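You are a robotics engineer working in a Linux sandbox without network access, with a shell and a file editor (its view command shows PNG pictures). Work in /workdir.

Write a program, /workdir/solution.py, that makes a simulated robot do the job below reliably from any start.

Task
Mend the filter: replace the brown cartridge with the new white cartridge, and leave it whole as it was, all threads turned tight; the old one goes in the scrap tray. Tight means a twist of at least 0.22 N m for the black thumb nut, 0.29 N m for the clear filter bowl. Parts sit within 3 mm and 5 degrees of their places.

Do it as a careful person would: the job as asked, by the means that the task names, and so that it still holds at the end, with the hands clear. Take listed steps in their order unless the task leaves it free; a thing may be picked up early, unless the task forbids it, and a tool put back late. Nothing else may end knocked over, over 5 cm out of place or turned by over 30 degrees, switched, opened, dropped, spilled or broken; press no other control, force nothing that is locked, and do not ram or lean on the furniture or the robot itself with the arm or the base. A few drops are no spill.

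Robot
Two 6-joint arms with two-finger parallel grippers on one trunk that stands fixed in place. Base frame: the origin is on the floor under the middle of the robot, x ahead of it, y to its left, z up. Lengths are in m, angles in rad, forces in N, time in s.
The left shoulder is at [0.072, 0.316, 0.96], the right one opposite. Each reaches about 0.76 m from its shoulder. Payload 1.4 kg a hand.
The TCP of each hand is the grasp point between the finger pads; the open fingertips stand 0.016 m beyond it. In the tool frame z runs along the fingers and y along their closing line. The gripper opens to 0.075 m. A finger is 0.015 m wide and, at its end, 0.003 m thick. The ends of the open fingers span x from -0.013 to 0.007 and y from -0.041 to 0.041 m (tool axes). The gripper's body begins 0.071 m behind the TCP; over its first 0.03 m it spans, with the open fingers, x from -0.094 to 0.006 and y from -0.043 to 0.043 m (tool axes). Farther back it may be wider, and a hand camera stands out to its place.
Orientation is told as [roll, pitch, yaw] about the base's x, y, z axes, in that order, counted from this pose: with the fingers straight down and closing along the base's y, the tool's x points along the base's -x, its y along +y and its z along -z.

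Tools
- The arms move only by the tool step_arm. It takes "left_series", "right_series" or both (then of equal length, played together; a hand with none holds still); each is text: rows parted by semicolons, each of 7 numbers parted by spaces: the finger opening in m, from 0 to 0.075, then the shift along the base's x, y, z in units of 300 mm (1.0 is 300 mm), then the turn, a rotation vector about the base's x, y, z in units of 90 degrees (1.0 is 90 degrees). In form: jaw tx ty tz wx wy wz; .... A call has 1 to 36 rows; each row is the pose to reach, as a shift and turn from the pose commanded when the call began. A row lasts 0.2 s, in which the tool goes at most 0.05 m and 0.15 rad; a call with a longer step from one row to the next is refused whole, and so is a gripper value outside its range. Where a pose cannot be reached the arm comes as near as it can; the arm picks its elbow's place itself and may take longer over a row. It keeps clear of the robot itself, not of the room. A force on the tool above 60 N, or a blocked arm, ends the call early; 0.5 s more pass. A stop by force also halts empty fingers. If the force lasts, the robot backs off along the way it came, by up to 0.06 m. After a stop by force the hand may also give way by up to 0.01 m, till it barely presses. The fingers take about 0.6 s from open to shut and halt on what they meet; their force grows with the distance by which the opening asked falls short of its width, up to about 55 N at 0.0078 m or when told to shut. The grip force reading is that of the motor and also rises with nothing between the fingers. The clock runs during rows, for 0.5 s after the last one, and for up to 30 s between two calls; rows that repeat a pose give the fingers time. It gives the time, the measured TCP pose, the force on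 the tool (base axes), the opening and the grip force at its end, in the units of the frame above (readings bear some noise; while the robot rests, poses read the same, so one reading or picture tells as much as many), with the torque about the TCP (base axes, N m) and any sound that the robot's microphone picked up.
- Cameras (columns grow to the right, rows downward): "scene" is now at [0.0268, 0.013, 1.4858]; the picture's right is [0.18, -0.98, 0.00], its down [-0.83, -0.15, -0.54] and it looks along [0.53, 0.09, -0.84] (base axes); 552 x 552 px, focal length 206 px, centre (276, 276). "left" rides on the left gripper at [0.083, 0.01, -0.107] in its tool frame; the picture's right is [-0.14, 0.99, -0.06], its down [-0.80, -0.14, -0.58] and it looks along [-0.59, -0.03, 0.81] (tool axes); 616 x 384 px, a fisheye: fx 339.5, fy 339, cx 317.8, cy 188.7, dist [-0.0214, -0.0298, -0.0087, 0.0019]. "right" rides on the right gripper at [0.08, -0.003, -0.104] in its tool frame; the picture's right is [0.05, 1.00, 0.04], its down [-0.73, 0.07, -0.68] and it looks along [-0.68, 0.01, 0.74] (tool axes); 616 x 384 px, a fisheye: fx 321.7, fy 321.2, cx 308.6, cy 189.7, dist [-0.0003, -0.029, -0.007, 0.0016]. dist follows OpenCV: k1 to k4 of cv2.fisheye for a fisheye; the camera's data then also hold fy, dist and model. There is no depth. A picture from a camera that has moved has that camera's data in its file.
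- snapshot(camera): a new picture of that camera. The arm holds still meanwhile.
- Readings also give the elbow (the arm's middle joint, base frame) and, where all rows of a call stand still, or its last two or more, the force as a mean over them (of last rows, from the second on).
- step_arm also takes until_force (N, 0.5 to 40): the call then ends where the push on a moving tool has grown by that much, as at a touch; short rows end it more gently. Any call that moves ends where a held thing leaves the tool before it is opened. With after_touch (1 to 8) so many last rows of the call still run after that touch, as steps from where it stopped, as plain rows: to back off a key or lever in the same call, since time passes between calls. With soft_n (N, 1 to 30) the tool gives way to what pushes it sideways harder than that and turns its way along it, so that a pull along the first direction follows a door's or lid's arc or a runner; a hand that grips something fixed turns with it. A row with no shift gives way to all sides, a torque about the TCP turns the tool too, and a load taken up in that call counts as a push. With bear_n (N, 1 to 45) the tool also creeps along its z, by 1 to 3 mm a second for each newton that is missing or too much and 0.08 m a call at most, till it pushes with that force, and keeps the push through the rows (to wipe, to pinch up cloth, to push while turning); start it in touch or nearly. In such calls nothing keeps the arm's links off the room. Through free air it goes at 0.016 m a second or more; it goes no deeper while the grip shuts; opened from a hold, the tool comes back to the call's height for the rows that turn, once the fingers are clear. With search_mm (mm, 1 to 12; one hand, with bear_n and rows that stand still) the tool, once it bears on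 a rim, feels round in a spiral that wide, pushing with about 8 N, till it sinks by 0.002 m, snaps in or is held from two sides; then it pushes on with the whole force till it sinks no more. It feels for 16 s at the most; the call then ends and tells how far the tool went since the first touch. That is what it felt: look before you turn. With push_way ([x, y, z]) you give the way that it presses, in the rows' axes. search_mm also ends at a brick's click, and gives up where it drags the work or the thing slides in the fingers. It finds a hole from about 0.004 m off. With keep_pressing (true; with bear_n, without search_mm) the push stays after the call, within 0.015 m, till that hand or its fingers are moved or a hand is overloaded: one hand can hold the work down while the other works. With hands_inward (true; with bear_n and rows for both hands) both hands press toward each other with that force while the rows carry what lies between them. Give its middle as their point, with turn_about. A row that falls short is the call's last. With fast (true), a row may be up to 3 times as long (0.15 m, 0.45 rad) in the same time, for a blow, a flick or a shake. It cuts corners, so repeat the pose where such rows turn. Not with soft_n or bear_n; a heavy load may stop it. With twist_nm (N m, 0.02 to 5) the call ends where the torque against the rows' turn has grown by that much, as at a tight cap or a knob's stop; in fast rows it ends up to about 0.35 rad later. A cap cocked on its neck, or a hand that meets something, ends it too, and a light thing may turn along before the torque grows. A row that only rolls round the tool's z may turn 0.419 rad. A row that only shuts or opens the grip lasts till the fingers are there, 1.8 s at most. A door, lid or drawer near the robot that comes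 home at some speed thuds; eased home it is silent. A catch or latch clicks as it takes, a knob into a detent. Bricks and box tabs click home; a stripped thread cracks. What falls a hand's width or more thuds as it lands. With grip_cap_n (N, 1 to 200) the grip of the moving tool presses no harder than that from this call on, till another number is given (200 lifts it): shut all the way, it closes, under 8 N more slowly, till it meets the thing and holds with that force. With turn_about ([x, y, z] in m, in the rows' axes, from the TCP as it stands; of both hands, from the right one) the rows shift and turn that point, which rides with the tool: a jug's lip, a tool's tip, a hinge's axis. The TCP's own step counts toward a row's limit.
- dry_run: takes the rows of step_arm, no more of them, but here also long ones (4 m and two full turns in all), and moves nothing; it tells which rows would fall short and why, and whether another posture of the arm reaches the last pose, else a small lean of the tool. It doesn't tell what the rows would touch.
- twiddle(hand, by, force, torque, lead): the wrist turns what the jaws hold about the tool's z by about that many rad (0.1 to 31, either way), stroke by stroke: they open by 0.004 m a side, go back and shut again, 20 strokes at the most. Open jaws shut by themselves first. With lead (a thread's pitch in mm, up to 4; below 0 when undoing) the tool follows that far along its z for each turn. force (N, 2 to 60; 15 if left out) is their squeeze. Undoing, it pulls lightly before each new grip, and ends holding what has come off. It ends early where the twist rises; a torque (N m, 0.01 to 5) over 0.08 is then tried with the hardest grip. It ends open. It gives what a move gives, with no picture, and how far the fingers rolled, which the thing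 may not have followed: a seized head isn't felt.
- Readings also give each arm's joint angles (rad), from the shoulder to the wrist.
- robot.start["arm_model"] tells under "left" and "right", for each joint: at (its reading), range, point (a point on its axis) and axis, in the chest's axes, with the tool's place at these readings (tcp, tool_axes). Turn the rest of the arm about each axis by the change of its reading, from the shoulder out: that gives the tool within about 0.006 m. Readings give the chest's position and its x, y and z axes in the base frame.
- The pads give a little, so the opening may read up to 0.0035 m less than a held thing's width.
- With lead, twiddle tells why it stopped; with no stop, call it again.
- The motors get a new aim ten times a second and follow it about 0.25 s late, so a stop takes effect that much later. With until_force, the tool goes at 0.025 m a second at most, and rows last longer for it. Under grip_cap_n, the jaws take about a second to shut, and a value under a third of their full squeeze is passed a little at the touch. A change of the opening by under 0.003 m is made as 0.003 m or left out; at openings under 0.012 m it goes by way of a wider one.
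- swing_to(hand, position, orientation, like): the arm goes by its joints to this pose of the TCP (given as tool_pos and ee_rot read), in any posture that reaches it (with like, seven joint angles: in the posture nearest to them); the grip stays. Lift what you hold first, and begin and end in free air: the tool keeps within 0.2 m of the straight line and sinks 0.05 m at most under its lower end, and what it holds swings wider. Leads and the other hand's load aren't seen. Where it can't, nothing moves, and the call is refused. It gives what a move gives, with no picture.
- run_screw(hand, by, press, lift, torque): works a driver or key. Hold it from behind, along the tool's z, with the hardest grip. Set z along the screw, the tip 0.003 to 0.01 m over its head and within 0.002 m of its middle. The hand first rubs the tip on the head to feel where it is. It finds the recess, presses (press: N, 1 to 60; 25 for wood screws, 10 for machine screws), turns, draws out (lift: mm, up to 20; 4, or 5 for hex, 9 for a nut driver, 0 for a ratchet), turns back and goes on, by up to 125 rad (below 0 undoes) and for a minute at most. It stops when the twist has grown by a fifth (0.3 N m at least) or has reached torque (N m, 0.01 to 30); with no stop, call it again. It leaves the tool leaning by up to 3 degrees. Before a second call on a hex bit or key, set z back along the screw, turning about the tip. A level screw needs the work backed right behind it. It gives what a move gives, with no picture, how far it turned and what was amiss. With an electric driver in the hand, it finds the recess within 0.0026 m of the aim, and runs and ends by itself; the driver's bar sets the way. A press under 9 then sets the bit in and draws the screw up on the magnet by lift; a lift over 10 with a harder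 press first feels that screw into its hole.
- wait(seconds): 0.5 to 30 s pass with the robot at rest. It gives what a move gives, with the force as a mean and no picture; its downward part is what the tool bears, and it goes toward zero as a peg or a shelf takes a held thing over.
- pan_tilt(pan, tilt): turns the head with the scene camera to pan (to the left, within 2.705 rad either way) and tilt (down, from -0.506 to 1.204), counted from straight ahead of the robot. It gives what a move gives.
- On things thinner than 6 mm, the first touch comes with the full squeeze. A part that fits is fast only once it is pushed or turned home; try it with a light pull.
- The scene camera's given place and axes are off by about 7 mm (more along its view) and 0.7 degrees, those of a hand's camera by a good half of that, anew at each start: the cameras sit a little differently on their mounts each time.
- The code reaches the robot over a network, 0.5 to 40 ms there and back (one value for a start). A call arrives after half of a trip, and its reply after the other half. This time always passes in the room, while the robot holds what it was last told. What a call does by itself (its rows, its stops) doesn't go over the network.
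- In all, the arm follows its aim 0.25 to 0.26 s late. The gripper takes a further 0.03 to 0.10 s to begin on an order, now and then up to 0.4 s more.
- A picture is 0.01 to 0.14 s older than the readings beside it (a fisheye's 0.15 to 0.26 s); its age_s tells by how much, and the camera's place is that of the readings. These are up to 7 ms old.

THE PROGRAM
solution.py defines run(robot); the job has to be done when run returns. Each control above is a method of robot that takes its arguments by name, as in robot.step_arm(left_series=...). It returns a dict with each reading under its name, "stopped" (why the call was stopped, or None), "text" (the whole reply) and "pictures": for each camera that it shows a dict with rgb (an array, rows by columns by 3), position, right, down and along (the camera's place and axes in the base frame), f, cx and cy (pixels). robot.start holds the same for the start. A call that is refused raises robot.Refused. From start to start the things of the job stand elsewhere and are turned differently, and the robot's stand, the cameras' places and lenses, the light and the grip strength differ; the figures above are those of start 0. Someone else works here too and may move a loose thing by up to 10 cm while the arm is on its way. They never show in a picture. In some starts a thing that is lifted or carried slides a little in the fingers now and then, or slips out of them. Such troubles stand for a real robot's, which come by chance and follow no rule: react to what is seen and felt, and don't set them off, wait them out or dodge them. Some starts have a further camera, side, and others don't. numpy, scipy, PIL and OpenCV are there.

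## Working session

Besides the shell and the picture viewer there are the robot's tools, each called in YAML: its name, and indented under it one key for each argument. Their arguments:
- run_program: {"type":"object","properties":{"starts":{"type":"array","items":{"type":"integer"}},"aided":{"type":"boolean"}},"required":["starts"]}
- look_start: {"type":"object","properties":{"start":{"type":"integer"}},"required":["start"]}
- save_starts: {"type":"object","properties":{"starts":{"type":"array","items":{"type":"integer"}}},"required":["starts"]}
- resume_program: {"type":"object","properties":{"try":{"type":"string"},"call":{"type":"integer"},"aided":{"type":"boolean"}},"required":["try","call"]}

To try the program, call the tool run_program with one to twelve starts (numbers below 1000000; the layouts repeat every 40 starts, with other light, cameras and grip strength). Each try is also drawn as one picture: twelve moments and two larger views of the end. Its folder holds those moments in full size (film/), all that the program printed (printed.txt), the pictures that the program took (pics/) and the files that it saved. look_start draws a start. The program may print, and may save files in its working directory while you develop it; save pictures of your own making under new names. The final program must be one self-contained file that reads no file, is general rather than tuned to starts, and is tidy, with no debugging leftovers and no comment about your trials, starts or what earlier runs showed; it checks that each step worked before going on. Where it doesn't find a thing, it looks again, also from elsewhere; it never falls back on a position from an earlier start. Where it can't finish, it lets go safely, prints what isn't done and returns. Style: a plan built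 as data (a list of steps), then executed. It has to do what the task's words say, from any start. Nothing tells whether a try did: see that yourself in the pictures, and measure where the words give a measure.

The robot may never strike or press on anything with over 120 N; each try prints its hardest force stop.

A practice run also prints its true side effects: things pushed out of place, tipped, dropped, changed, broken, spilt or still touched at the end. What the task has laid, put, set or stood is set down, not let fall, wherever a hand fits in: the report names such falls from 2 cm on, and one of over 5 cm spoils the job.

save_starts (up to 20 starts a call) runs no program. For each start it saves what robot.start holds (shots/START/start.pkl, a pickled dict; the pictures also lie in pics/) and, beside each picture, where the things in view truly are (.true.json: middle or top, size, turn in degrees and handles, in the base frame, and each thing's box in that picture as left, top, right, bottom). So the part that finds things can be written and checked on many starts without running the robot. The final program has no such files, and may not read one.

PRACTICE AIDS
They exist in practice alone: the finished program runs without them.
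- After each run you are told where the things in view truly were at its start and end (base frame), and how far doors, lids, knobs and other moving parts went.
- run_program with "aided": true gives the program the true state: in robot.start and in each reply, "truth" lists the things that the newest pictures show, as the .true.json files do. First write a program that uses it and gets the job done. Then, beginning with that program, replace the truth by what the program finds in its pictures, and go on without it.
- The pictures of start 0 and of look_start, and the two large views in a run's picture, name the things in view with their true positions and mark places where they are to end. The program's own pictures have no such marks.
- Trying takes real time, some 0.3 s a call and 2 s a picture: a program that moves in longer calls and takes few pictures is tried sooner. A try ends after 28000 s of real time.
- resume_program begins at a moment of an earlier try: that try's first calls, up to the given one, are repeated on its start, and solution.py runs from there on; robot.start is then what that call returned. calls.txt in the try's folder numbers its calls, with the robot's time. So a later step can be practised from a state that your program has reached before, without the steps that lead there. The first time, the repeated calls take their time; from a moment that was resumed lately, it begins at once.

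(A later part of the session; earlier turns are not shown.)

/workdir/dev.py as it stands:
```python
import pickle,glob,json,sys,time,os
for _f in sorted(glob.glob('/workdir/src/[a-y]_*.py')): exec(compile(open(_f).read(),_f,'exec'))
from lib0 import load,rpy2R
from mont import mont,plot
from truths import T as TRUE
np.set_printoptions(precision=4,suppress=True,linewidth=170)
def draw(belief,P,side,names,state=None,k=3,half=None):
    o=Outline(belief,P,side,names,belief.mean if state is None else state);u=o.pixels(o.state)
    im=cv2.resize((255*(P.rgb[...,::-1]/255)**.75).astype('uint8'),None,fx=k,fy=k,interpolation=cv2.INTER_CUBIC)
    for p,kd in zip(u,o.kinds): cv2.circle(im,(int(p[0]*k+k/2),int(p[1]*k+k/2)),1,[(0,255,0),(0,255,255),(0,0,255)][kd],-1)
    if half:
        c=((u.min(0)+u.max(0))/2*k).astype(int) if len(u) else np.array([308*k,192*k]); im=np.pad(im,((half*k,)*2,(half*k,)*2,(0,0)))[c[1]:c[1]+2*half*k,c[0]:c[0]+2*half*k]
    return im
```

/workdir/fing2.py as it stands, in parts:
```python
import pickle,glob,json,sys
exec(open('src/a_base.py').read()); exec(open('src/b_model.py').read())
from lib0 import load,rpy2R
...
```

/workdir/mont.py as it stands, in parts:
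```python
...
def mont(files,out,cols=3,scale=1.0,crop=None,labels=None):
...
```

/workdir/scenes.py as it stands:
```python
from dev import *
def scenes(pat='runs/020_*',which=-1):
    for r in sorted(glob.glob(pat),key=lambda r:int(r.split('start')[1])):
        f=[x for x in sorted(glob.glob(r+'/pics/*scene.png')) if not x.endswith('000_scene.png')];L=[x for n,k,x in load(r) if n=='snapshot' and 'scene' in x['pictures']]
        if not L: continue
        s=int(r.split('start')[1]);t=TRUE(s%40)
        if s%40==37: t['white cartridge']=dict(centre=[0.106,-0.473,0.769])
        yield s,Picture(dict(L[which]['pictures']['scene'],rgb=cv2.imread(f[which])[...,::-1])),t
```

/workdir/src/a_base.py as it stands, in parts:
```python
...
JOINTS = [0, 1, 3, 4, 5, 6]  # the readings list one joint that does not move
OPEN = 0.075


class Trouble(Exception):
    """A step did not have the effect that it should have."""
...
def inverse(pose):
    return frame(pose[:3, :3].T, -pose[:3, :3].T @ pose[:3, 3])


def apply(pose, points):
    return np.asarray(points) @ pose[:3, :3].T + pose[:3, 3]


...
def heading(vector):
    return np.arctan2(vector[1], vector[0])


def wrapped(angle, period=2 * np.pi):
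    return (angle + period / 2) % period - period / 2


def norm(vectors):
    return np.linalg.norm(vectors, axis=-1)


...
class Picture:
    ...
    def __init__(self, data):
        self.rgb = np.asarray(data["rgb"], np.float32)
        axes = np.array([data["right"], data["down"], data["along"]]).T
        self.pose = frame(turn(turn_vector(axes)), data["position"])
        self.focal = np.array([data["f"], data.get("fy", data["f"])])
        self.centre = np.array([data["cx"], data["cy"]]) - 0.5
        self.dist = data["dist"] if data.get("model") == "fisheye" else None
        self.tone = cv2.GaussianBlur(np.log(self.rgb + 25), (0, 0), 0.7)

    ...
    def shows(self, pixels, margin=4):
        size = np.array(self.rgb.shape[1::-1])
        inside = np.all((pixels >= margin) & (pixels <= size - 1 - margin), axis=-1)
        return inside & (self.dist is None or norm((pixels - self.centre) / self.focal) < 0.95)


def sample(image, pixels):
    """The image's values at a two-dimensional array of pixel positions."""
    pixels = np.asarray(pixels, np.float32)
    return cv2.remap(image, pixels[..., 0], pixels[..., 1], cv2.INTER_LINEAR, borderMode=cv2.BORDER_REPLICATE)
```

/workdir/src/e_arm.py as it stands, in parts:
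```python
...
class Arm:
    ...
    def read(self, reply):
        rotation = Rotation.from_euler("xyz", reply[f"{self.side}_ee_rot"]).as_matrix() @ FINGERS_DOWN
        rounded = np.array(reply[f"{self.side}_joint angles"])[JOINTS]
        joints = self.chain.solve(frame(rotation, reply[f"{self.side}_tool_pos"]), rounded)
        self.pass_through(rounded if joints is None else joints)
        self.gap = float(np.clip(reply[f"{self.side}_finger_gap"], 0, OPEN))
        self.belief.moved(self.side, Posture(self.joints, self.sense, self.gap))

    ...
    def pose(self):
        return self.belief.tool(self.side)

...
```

View /workdir/v/a.png

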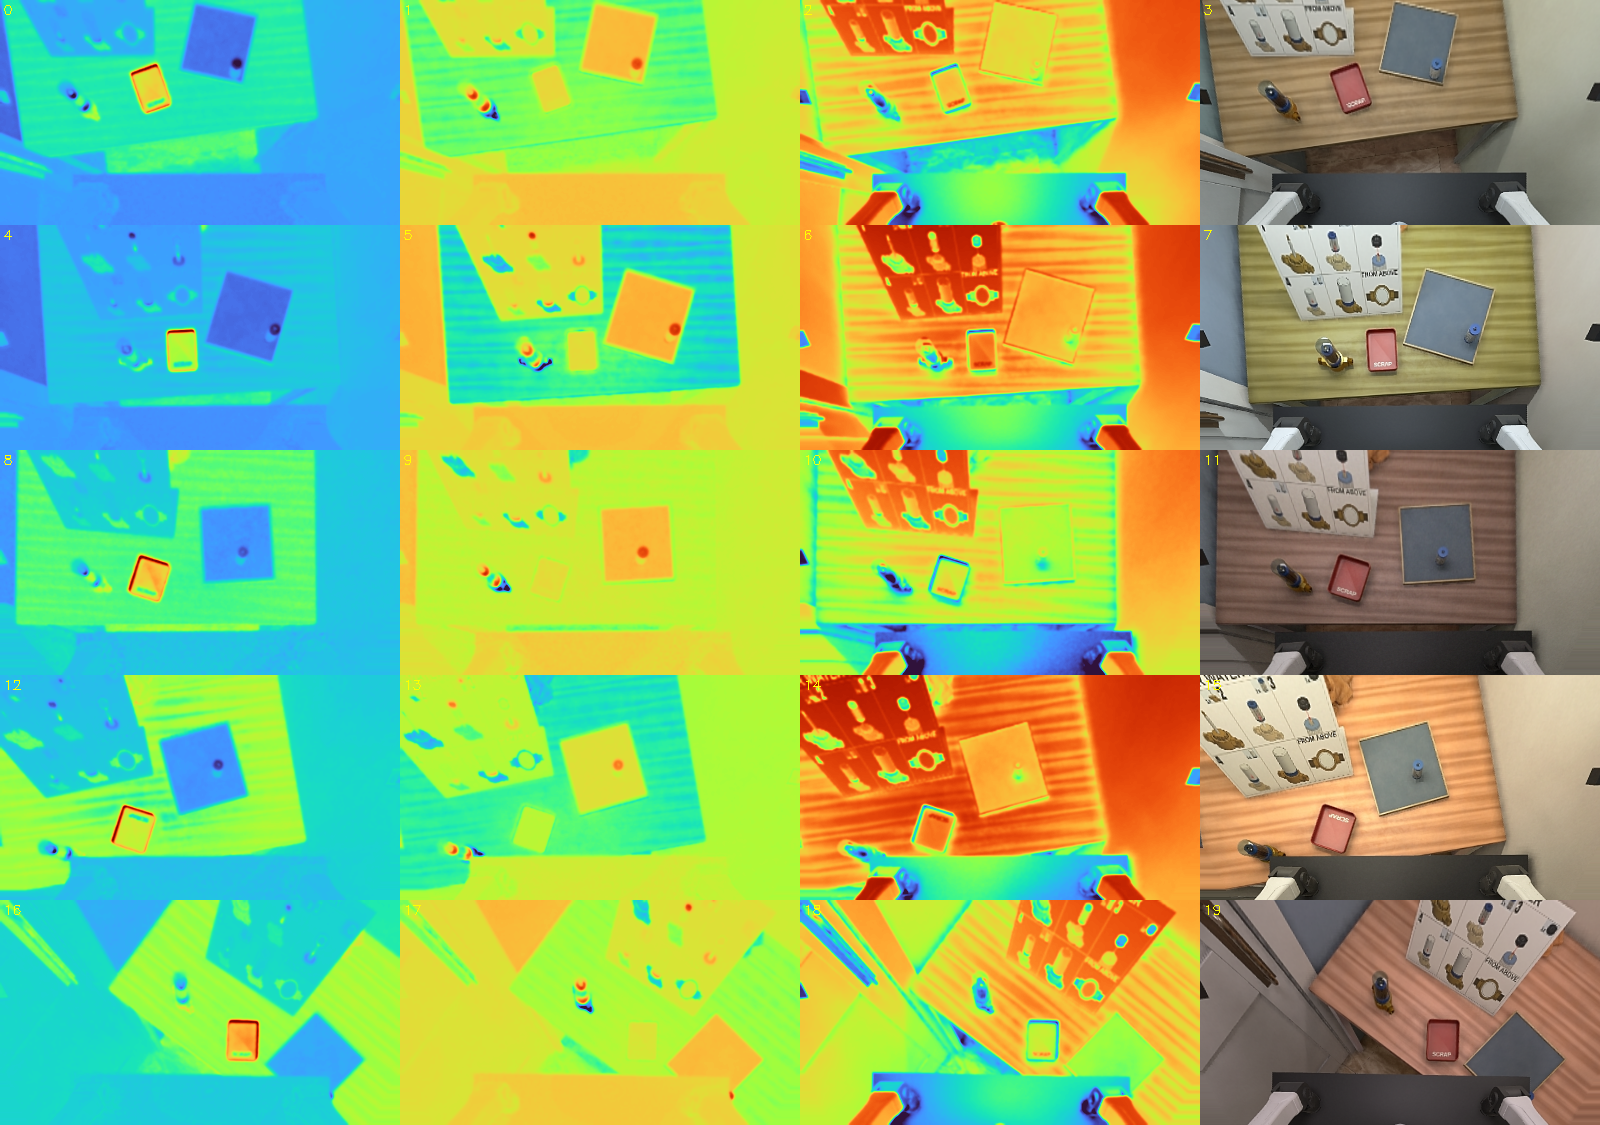

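```bash
cd /workdir && cat > src/f_bench.py <<'E'
# --------------------------------------------------------------------------
# The table as seen from above
# --------------------------------------------------------------------------

CELL = 0.004
GRID = np.dstack(np.meshgrid(np.arange(-0.1, 0.9, CELL), np.arange(-0.86, 0.86, CELL)))
TRAY_RIM = 0.025


def cells(points):
    return (np.asarray(points)[..., :2] - GRID[0, 0]) / CELL


def look_up(field, points):
    return sample(field, cells(np.atleast_2d(points))[None])[0]


def disc(radius):
    return cv2.getStructuringElement(cv2.MORPH_ELLIPSE, (2 * round(radius / CELL) + 1,) * 2)


def blurred(field, radius):
    return cv2.filter2D(field.astype(np.float32), -1, disc(radius) / disc(radius).sum())


def distance_to(mask):
    """Each cell's distance from the mask, below zero within it."""
    outside, inside = (cv2.distanceTransform(np.uint8(each), cv2.DIST_L2, 5) for each in (~mask, mask))
    return (outside - inside) * CELL


def patches(mask, radius):
    """The parts of a mask that are wider than a disc, the largest first."""
    count, labels = cv2.connectedComponents(cv2.morphologyEx(np.uint8(mask), cv2.MORPH_OPEN, disc(radius)))
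    return sorted((labels == label for label in range(1, count)), key=np.sum, reverse=True)


def hull(masks):
    filled = np.zeros(GRID.shape[:2], np.uint8)
    if masks:
        cv2.fillConvexPoly(filled, cv2.convexHull(cv2.findNonZero(np.uint8(np.any(masks, 0)))), 1)
    return filled > 0


def peaks(field, least, count):
    """The places of a field's highest tops."""
    tops = (field == cv2.dilate(field, disc(0.025))) & (field > least)
    return list(GRID[tops][np.argsort(-field[tops])[:count]])


class TopView:
    """A picture's colours, laid out on a level; red and blue are told against green."""

    def __init__(self, picture, height):
        points = np.dstack([GRID, np.full(GRID.shape[:2], height)])
        pixels = picture.pixels(apply(inverse(picture.pose), points))
        tone = np.log(cv2.GaussianBlur(sample(picture.rgb, pixels), (0, 0), 0.8) + 8)
        self.red, self.blue, self.light = tone[..., 0] - tone[..., 1], tone[..., 2] - tone[..., 1], tone.mean(2)
        eye = picture.pose[:3, 3]
        at_plate = eye + (points - eye) * max(0.0, eye[2] - PLATE[2]) / (eye[2] - height)
        self.plate = (at_plate[..., 0] < PLATE[0] + 0.01) & (np.abs(at_plate[..., 1]) < PLATE[1] + 0.01)
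        self.shown = picture.shows(pixels, 1)

    def scrap_tray(self):
        """The cells of the red tray."""
        redness = np.where(self.shown, self.red + 0.6 * self.blue, 0)
        smooth = blurred(redness, 0.05)
        away = norm(GRID - peaks(smooth, -np.inf, 1)[0])
        around = np.percentile(redness[(away > 0.13) & (away < 0.17)], 80)
        found = hull(patches((redness > (smooth.max() + around) / 2) & (away < 0.15), 0.004)[:1])
        if smooth.max() < around + 0.12 or not 0.008 < found.sum() * CELL ** 2 < 0.04:
            raise Trouble("the scrap tray is not to be seen")
        return found


class Bench:
    """Where the table is bare, and how far each place is from the trays and from tall things."""

    def __init__(self, picture, height):
        view = TopView(picture, height)
        tray = view.scrap_tray()
        tint = np.dstack([view.red, view.blue])
        tint -= np.median(tint[view.plate & view.shown & (np.abs(GRID[..., 1]) < 0.25)], 0)
        warmth, open_view = tint[..., 0] - tint[..., 1], view.shown & ~view.plate
        beside_tray = (np.abs(distance_to(tray) - 0.04) < 0.025) & (warmth > 0.3) & open_view
        wood_tint, wood_light = np.median(tint[beside_tray], 0), np.median(view.light[beside_tray])
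        woody = (norm(tint - wood_tint) < 0.38 * norm(wood_tint)) & (view.light > wood_light - 0.45) & open_view
        steps = cv2.morphologyEx(view.light, cv2.MORPH_GRADIENT, disc(CELL)) > 0.28
        pieces = [piece for piece in patches(woody & ~steps & ~tray, 0.008)
                  if piece.sum() * CELL ** 2 > 0.03 and np.median(view.light[piece]) > wood_light - 0.3]
        if not pieces:
            raise Trouble("the table is not to be seen")
        wood, self.top = np.any(pieces, 0), hull(pieces)

        self.filter_places = self.find_filter(picture, height, wood_light, blurred(wood, 0.1), open_view)
        if not self.filter_places:
            raise Trouble("the filter is not to be seen")
        eye, place = picture.pose[:3, 3], self.filter_places[0]
        tip = eye[:2] + (place - eye[:2]) * (eye[2] - height) / (eye[2] - height - 0.125)
        behind_filter = hull([norm(GRID - place) < 0.075, norm(GRID - tip) < 0.045])

        other = self.top & open_view & ~wood & ~behind_filter & (distance_to(tray) > 0.01)
        self.mat = hull(patches(other & (warmth < 0), 0.012)[:1])
        self.leaflet = hull(patches(other & (distance_to(self.mat) > 0.015) & ~woody, 0.02)[:1])
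        self.clear_top = (wood | (behind_filter & self.top)) & ~self.leaflet & ~view.plate
        self.from_leaflet, self.from_walls = distance_to(self.leaflet), self.find_walls(view.light, wood)
        self.lay_tray(TopView(picture, height + TRAY_RIM / 2).scrap_tray())

    def find_filter(self, picture, height, wood_light, wood_around, open_view):
        """Places where a dark column with a blue top stands on something brass."""
        levels = [TopView(picture, height + up) for up in (0.01, 0.07, 0.085, 0.1, 0.115)]
        darkness = wood_light - np.mean([blurred(level.light, 0.012) for level in levels[1:]], 0)
        brass = cv2.erode(levels[0].blue, disc(0.05))
        contrast = np.minimum(blurred(levels[3].blue, 0.018) - brass, 1.0)
        likely = open_view & (distance_to(self.top) < -0.02) & (wood_around > 0.25)
        return peaks(np.float32(np.maximum(darkness, 0) * contrast * likely), 0.15, 3)

    @staticmethod
    def find_walls(light, wood):
        """The walls stand at both ends of the table, whose grain runs along it."""
        by_y, by_x = np.gradient(light)
        across = np.angle(((by_x + 1j * by_y) ** 2)[distance_to(wood) < -0.02].sum()) / 2
        along = GRID @ [-np.sin(across), np.cos(across)]
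        return np.float32(np.minimum(along - along[wood].min(), along[wood].max() - along))

    def lay_tray(self, tray):
        self.tray, self.from_tray = GRID[tray].mean(0), distance_to(tray)
        self.from_mat = distance_to(self.mat) - 0.008
        self.bare = np.minimum(-distance_to(self.clear_top), np.minimum(self.from_tray, self.from_mat))


E
python - <<'E'
s=open('src/a_base.py').read()
s=s.replace("OPEN = 0.075\n","OPEN = 0.075\nPLATE = np.array([0.152, 0.405, 0.9])  # the front left corner of the plate that bears the arms\n")
open('src/a_base.py','w').write(s)
E
cat > t4.py <<'E'
from scenes import *
ims=[]
for s,P,t in scenes(*sys.argv[1:2]):
    t0=time.time()
    try: b=Bench(P,.74)
    except Trouble as e: print(s,e);continue
    im=sample(P.rgb,P.pixels(apply(inverse(P.pose),np.dstack([GRID,0*GRID[...,0]+.74]))))[...,::-1].astype('uint8').copy()
    for m,c in((b.bare>0.004,(0,255,0)),(b.from_tray<0,(0,0,255)),(b.mat,(255,0,0)),(b.leaflet,(255,0,255)),(b.from_walls<0,(0,255,255))):
        cv2.drawContours(im,cv2.findContours(np.uint8(m),cv2.RETR_LIST,1)[0],-1,c,1)
    for i,p in enumerate(b.filter_places): cv2.circle(im,tuple(cells(p).astype(int)),4,(255,255,0),-1 if i==0 else 1)
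    print(s,'%.1f'%(time.time()-t0),len(b.filter_places),((b.filter_places[0]-t['brass filter head']['centre'][:2])*1000).round(),((b.tray-t['scrap tray']['centre'][:2])*1000).round())
    ims.append(np.ascontiguousarray(im.transpose(1,0,2)[::-1,::-1]))
mont(ims,'v/a.png',4)
E
python t4.py
```

```text
0 0.1 3 [-32. -27.] [-3. -5.]
1 0.1 3 [-13. -22.] [16.  5.]
5 0.1 3 [-27. -15.] [  7. -14.]
7 0.1 3 [-25.  -1.] [ 7. -2.]
13 0.1 3 [-65. -27.] [-14.   3.]
19 0.1 3 [-16. -18.] [16. -5.]
21 0.1 3 [-41. -19.] [-5.  7.]
27 0.1 3 [-40. -29.] [-9. -4.]
28 0.1 3 [-36. -32.] [ 3. -4.]
31 0.1 3 [-12.  23.] [-8. 10.]
36 0.1 3 [-51.   4.] [-7.  1.]
37 0.1 3 [-23. -13.] [11. -5.]
```

View /workdir/v/a.png

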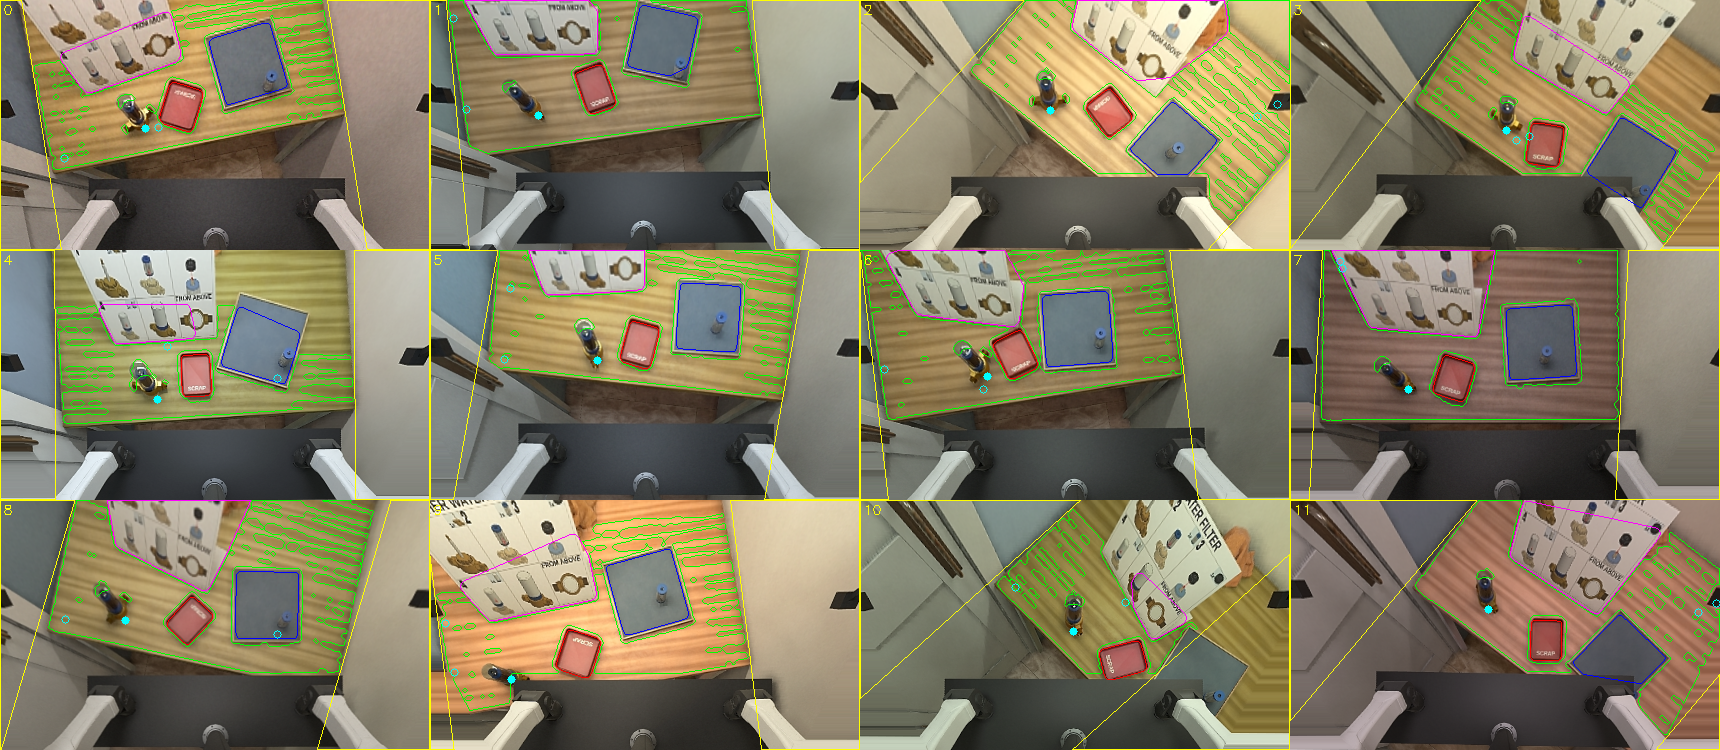

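```bash
cd /workdir && python - <<'E'
s=open('src/f_bench.py').read()
i=s.index('class Bench:')
s=s[:i]+'''def filter_places(picture, height, likely):
    """Where a dark column with a blue top and a blue collar stands on something brass."""
    foot, collar, waist, cap = (TopView(picture, height + up) for up in (0.01, 0.04, 0.055, 0.095))
    darkness = blurred(waist.light, 0.1) - (blurred(waist.light, 0.012) + blurred(cap.light, 0.02)) / 2
    blue = np.minimum(blurred(cap.blue, 0.016), cv2.dilate(blurred(collar.blue, 0.008), disc(0.028)))
    contrast = np.minimum(blue - blurred(foot.blue, 0.1), blue - cv2.erode(foot.blue, disc(0.05)) - 0.3)
    return peaks(np.float32(np.maximum(darkness, 0) * contrast * likely), 0.04, 3)


def cap_places(picture, height, likely):
    """Where something as blue and as wide as a cartridge's cap is at a height."""
    view = TopView(picture, height)
    blueness = blurred(view.blue - view.red, 0.012)
    standing_out = cv2.morphologyEx(blueness, cv2.MORPH_TOPHAT, disc(0.04))
    return peaks(np.float32(standing_out * likely * view.shown), 0.12, 3)


class Bench:
    """Where the table is bare, and how far each place is from the trays, the leaflet and the walls."""

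    def __init__(self, picture, height):
        view = TopView(picture, height)
        from_tray, open_view = distance_to(view.scrap_tray()), view.shown & ~view.plate
        tint = np.dstack([view.red, view.blue])
        tint -= np.median(tint[view.plate & view.shown & (np.abs(GRID[..., 1]) < 0.25)], 0)
        warmth = tint[..., 0] - tint[..., 1]
        beside_tray = (np.abs(from_tray - 0.04) < 0.025) & (warmth > 0.3) & open_view
        if beside_tray.sum() < 100:
            raise Trouble("the table is not to be seen")
        wood_tint, wood_light = np.median(tint[beside_tray], 0), np.median(view.light[beside_tray])
        woody = (norm(tint - wood_tint) < 0.38 * norm(wood_tint)) & (view.light > wood_light - 0.9) & open_view
        along, depth = self.table_axes(view.light, woody, open_view, from_tray)
        wood = np.any([piece for piece in patches(woody & (depth > 0) & (from_tray > 0), 0.008)
                       if piece.sum() * CELL ** 2 > 0.008], 0)
        self.top = hull([wood])
        self.from_walls = np.float32(np.minimum(along - along[wood].min(), along[wood].max() - along))

        self.filter_places = filter_places(
            picture, height, open_view & (distance_to(self.top) < -0.02) & (blurred(wood, 0.1) > 0.25))
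        if not self.filter_places:
            raise Trouble("the filter is not to be seen")
        eye, place = picture.pose[:3, 3], self.filter_places[0]
        tip = eye[:2] + (place - eye[:2]) * (eye[2] - height) / (eye[2] - height - 0.13)
        behind_filter = hull([norm(GRID - place) < 0.085, norm(GRID - tip) < 0.055])

        other = open_view & (depth > 0) & (self.from_walls > 0.02) & ~woody & ~behind_filter & (from_tray > 0.01)
        self.mat = hull(patches(other & (warmth < 0) & self.top, 0.012)[:1])
        self.from_mat = distance_to(self.mat) - 0.01
        self.from_leaflet = distance_to(hull(patches(other & (self.from_mat > 0.005) & self.top, 0.012)[:1]))
        self.from_edges = -distance_to((wood | (behind_filter & self.top)) & ~view.plate)
        self.lay_tray(picture, height)

    @staticmethod
    def table_axes(light, woody, open_view, from_tray):
        """Each cell's place along the wood's grain, and how far it lies behind the front edge."""
        by_y, by_x = np.gradient(light)
        grain = np.angle(((by_x + 1j * by_y) ** 2)[distance_to(woody) < -0.02].sum()) / 2
        inward = np.array([np.cos(grain), np.sin(grain)])
        rows = np.round((GRID @ inward + 1) / CELL).astype(int)
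        nearer = cells(GRID - 3 * CELL * inward)
        drop = np.clip(light - sample(np.where(open_view, light, 9), nearer) - 0.25, 0, 0.3)
        edge = np.bincount(rows.ravel(), (drop * woody * (rows < rows[from_tray < 0].min() + 3)).ravel()).argmax()
        return GRID @ [-inward[1], inward[0]], (rows - edge + 1) * CELL

    def lay_tray(self, picture, height):
        tray = TopView(picture, height + TRAY_RIM / 2).scrap_tray()
        self.tray, self.from_tray = GRID[tray].mean(0), distance_to(tray)
        self.bare = np.min([self.from_edges, self.from_tray, self.from_mat, self.from_leaflet], 0)


'''
open('src/f_bench.py','w').write(s)
s=open('t4.py').read()
s=s.replace("(b.leaflet,","(b.from_leaflet<0,").replace("    print(s,'%.1f'","    cp=cap_places(P,.74+.067,b.from_mat<.1);print([((c-t['white cartridge']['centre'][:2])*1000).round() for c in cp],end=' ')\n    print(s,'%.1f'")
open('t4.py','w').write(s)
E
python t4.py
```

```text
[array([-1., -8.]), array([-41., -60.]), array([-109.,  156.])] 0 0.2 3 [-8. -7.] [-3. -5.]
[array([14.,  5.]), array([ 74., 317.]), array([  6., 201.])] 1 0.2 3 [ 7. -2.] [16.  5.]
[array([  3., -21.]), array([263.,  23.]), array([  35., -153.])] 5 0.2 3 [  1. -11.] [  7. -14.]
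[array([-5.,  4.]), array([347., 104.]), array([ 135., -100.])] 7 0.2 3 [ 3. -1.] [ 7. -2.]
[array([-16.,   6.]), array([124., 286.]), array([ 80., 294.])] 13 0.1 3 [-17.  -3.] [-14.   3.]
[array([15., -9.]), array([-109.,  -57.]), array([123., -73.])] 19 0.2 3 [12. -6.] [16. -5.]
[array([ 39., 329.]), array([-5.,  5.]), array([-105.,  -35.])] 21 0.1 3 [-17.   1.] [-5.  7.]
[array([-9., -8.]), array([ -93., -108.]), array([127., 248.])] 27 0.2 3 [-16.  -9.] [-9. -4.]
[array([-5.,  0.]), array([139., 288.]), array([151., -32.])] 28 0.1 3 [ -8. -12.] [ 3. -4.]
[array([ 28., 272.]), array([-8.,  8.]), array([-112.,  -88.])] 31 0.2 3 [-12.  23.] [-8. 10.]
[array([-11.,  -2.]), array([237., 194.]), array([ 93., -86.])] 36 0.1 3 [  25. -752.] [-7.  1.]
[array([362.,  93.]), array([ 6., -3.]), array([334., 125.])] 37 0.2 3 [ 5. -9.] [11. -5.]
```

View /workdir/v/a.png

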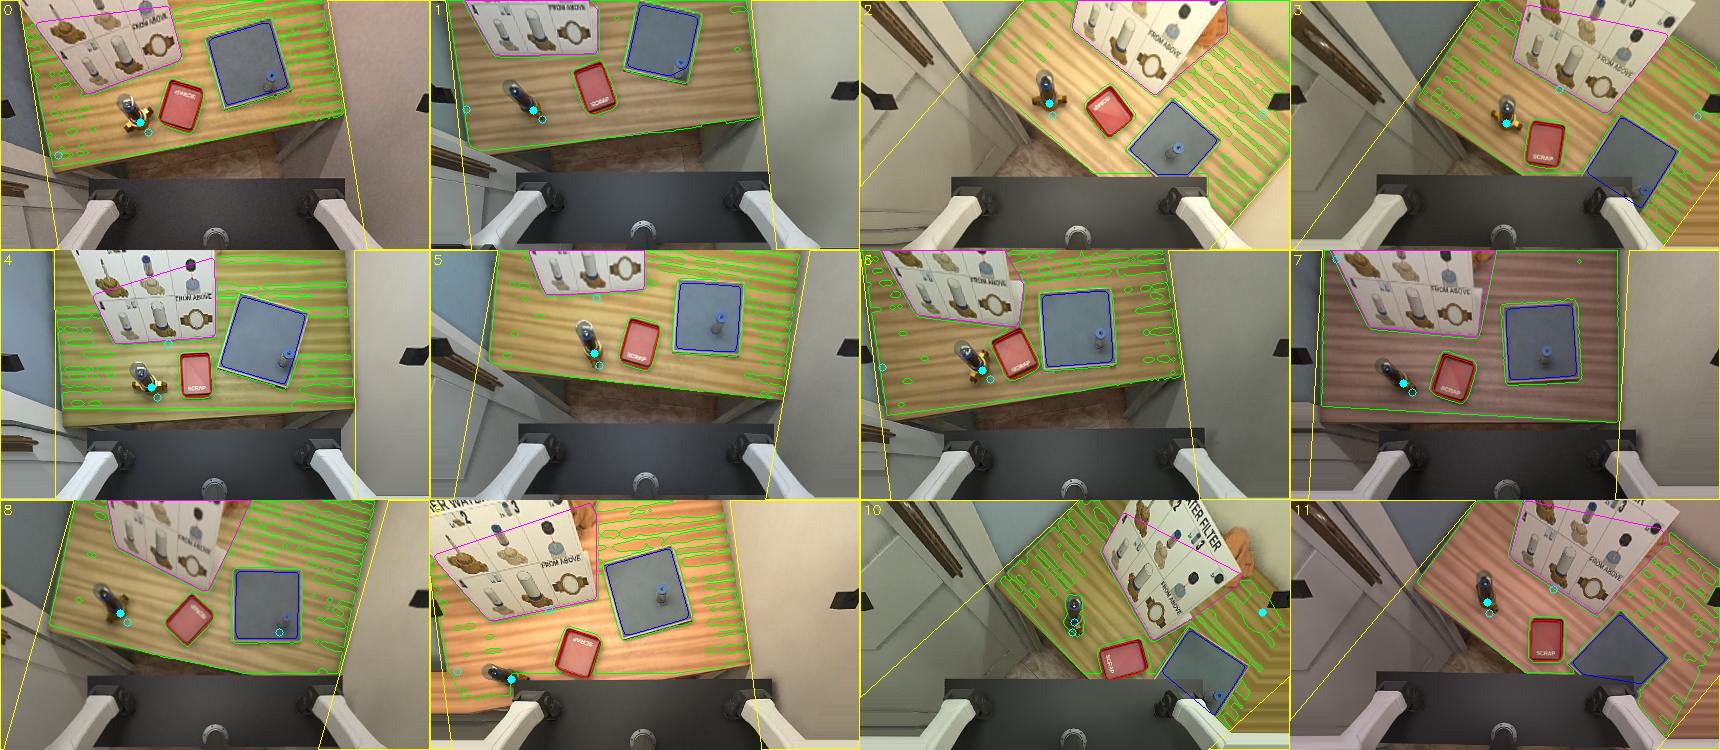

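```bash
cd /workdir && python - <<'E'
s=open('src/f_bench.py').read()
s=s.replace('''        woody = (norm(tint - wood_tint) < 0.38 * norm(wood_tint)) & (view.light > wood_light - 0.9) & open_view
''','''        likeness = (tint @ [1, 1j]) / (wood_tint @ [1, 1j])
        woody = (likeness.real > 0.62) & (np.abs(np.angle(likeness)) < 0.4) & (view.light > wood_light - 0.9)
        woody &= open_view
''')
s=s.replace('''    return peaks(np.float32(standing_out * likely * view.shown), 0.12, 3)''','''    return peaks(np.where((standing_out > 0.1) & likely & view.shown, blueness, -9), -1, 3)''')
i=s.index("        inward = np.array([np.cos(grain)");j=s.index("    def lay_tray")
s=s[:i]+'''        nearer = cells(GRID - 3 * CELL * level(grain)[:2])
        drop = woody * np.clip(light - sample(np.where(open_view, light, 9), nearer) - 0.25, 0, 0.3)
        edges = []
        for angle in grain + np.linspace(-0.1, 0.1, 21):
            rows = np.round((GRID @ level(angle)[:2] + 1) / CELL).astype(int)
            strength = np.bincount(rows.ravel(), drop.ravel())[:rows[from_tray < 0].min() + 3]
            edges.append((strength.max(), angle, strength.argmax() * CELL - 1))
        _, angle, edge = max(edges)
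        return GRID @ level(angle + np.pi / 2)[:2], GRID @ level(angle)[:2] - edge + CELL

'''+s[j:]
s=s.replace("        self.shown = picture.shows(pixels, 1)\n","        self.shown = picture.shows(pixels, 1) & (sample(picture.covered, pixels) == 0)\n")
s=s.replace("np.maximum(darkness, 0) * contrast * likely)","np.maximum(darkness, 0) * contrast * likely * cap.shown)")
open('src/f_bench.py','w').write(s)
s=open('src/a_base.py').read()
s=s.replace('''def wrapped(''','''def level(angle):
    """The level direction with this heading."""
    return np.array([np.cos(angle), np.sin(angle), 0.0])


def wrapped(''')
s=s.replace("        self.tone = cv2","        self.covered = np.zeros(self.rgb.shape[:2], np.uint8)  # where the robot is in the way\n        self.tone = cv2")
open('src/a_base.py','w').write(s)
E
python t4.py | sed 's/array//g'
```

```text
[([-1., -8.]), ([175.,  16.]), ([115., 208.])] 0 0.2 3 [-8. -7.] [-3. -5.]
[([14.,  5.]), ([162., -39.]), ([206., 149.])] 1 0.2 3 [ 7. -2.] [16.  5.]
[([  3., -21.]), ([-45.,  19.]), ([  31., -133.])] 5 0.2 3 [  1. -11.] [  7. -14.]
[([-1.,  4.]), ([ 67., 188.]), ([135., -88.])] 7 0.2 3 [ 3. -1.] [ 7. -2.]
[([-12.,   6.]), ([-68.,  42.]), ([112., -30.])] 13 0.2 3 [-17.  -3.] [-14.   3.]
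[([15., -9.]), ([-61.,  11.]), ([107., -61.])] 19 0.2 3 [12. -6.] [16. -5.]
[([-5.,  5.]), ([131.,  -7.]), ([115., 201.])] 21 0.2 3 [-17.   1.] [-5.  7.]
[([-9., -8.]), ([139., -84.]), ([-89.,  20.])] 27 0.2 3 [-16.  -9.] [-9. -4.]
[([-1.,  0.]), ([143., 176.]), ([-65.,  36.])] 28 0.2 3 [ -8. -12.] [ 3. -4.]
[([-8.,  8.]), ([120.,  -8.]), ([ 60., 196.])] 31 0.2 3 [-12.  23.] [-8. 10.]
[([-11.,  -2.]), ([ 73., 198.]), ([ 93., -70.])] 36 0.2 3 [  25. -752.] [-7.  1.]
[([ 6., -3.]), ([138., -91.]), ([ 58., -19.])] 37 0.2 3 [ 5. -9.] [11. -5.]
```

View /workdir/v/a.png

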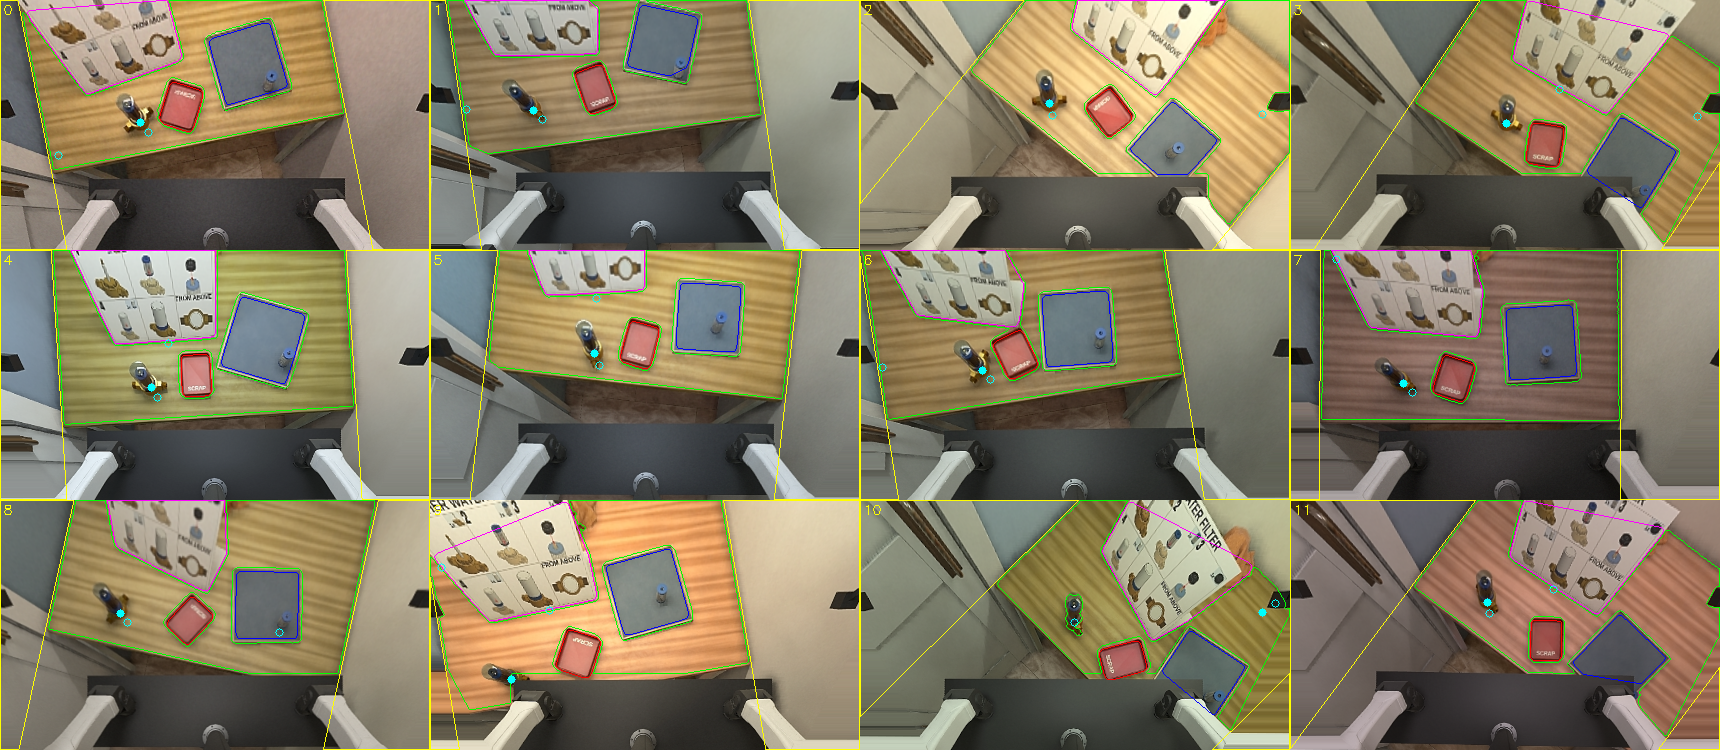

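```bash
cd /workdir && ls && wc -l src/*.py
```

```text
an1.py
an2.py
ba.py
ba2.py
blob.py
build.py
dev.py
devlib.py
e1.py
e2.py
e3.py
fing.py
fing2.py
geo.py
lib0.py
mont.py
pics
res.py
runs
scenes.py
shots
solution.py
src
start0
summ.py
t1.py
t2.py
t3.py
t4.py
top.py
truths.py
v
x1.py
  195 src/a_base.py
  148 src/b_model.py
  153 src/c_belief.py
  141 src/d_sight.py
  145 src/e_arm.py
  150 src/f_bench.py
  932 total
```

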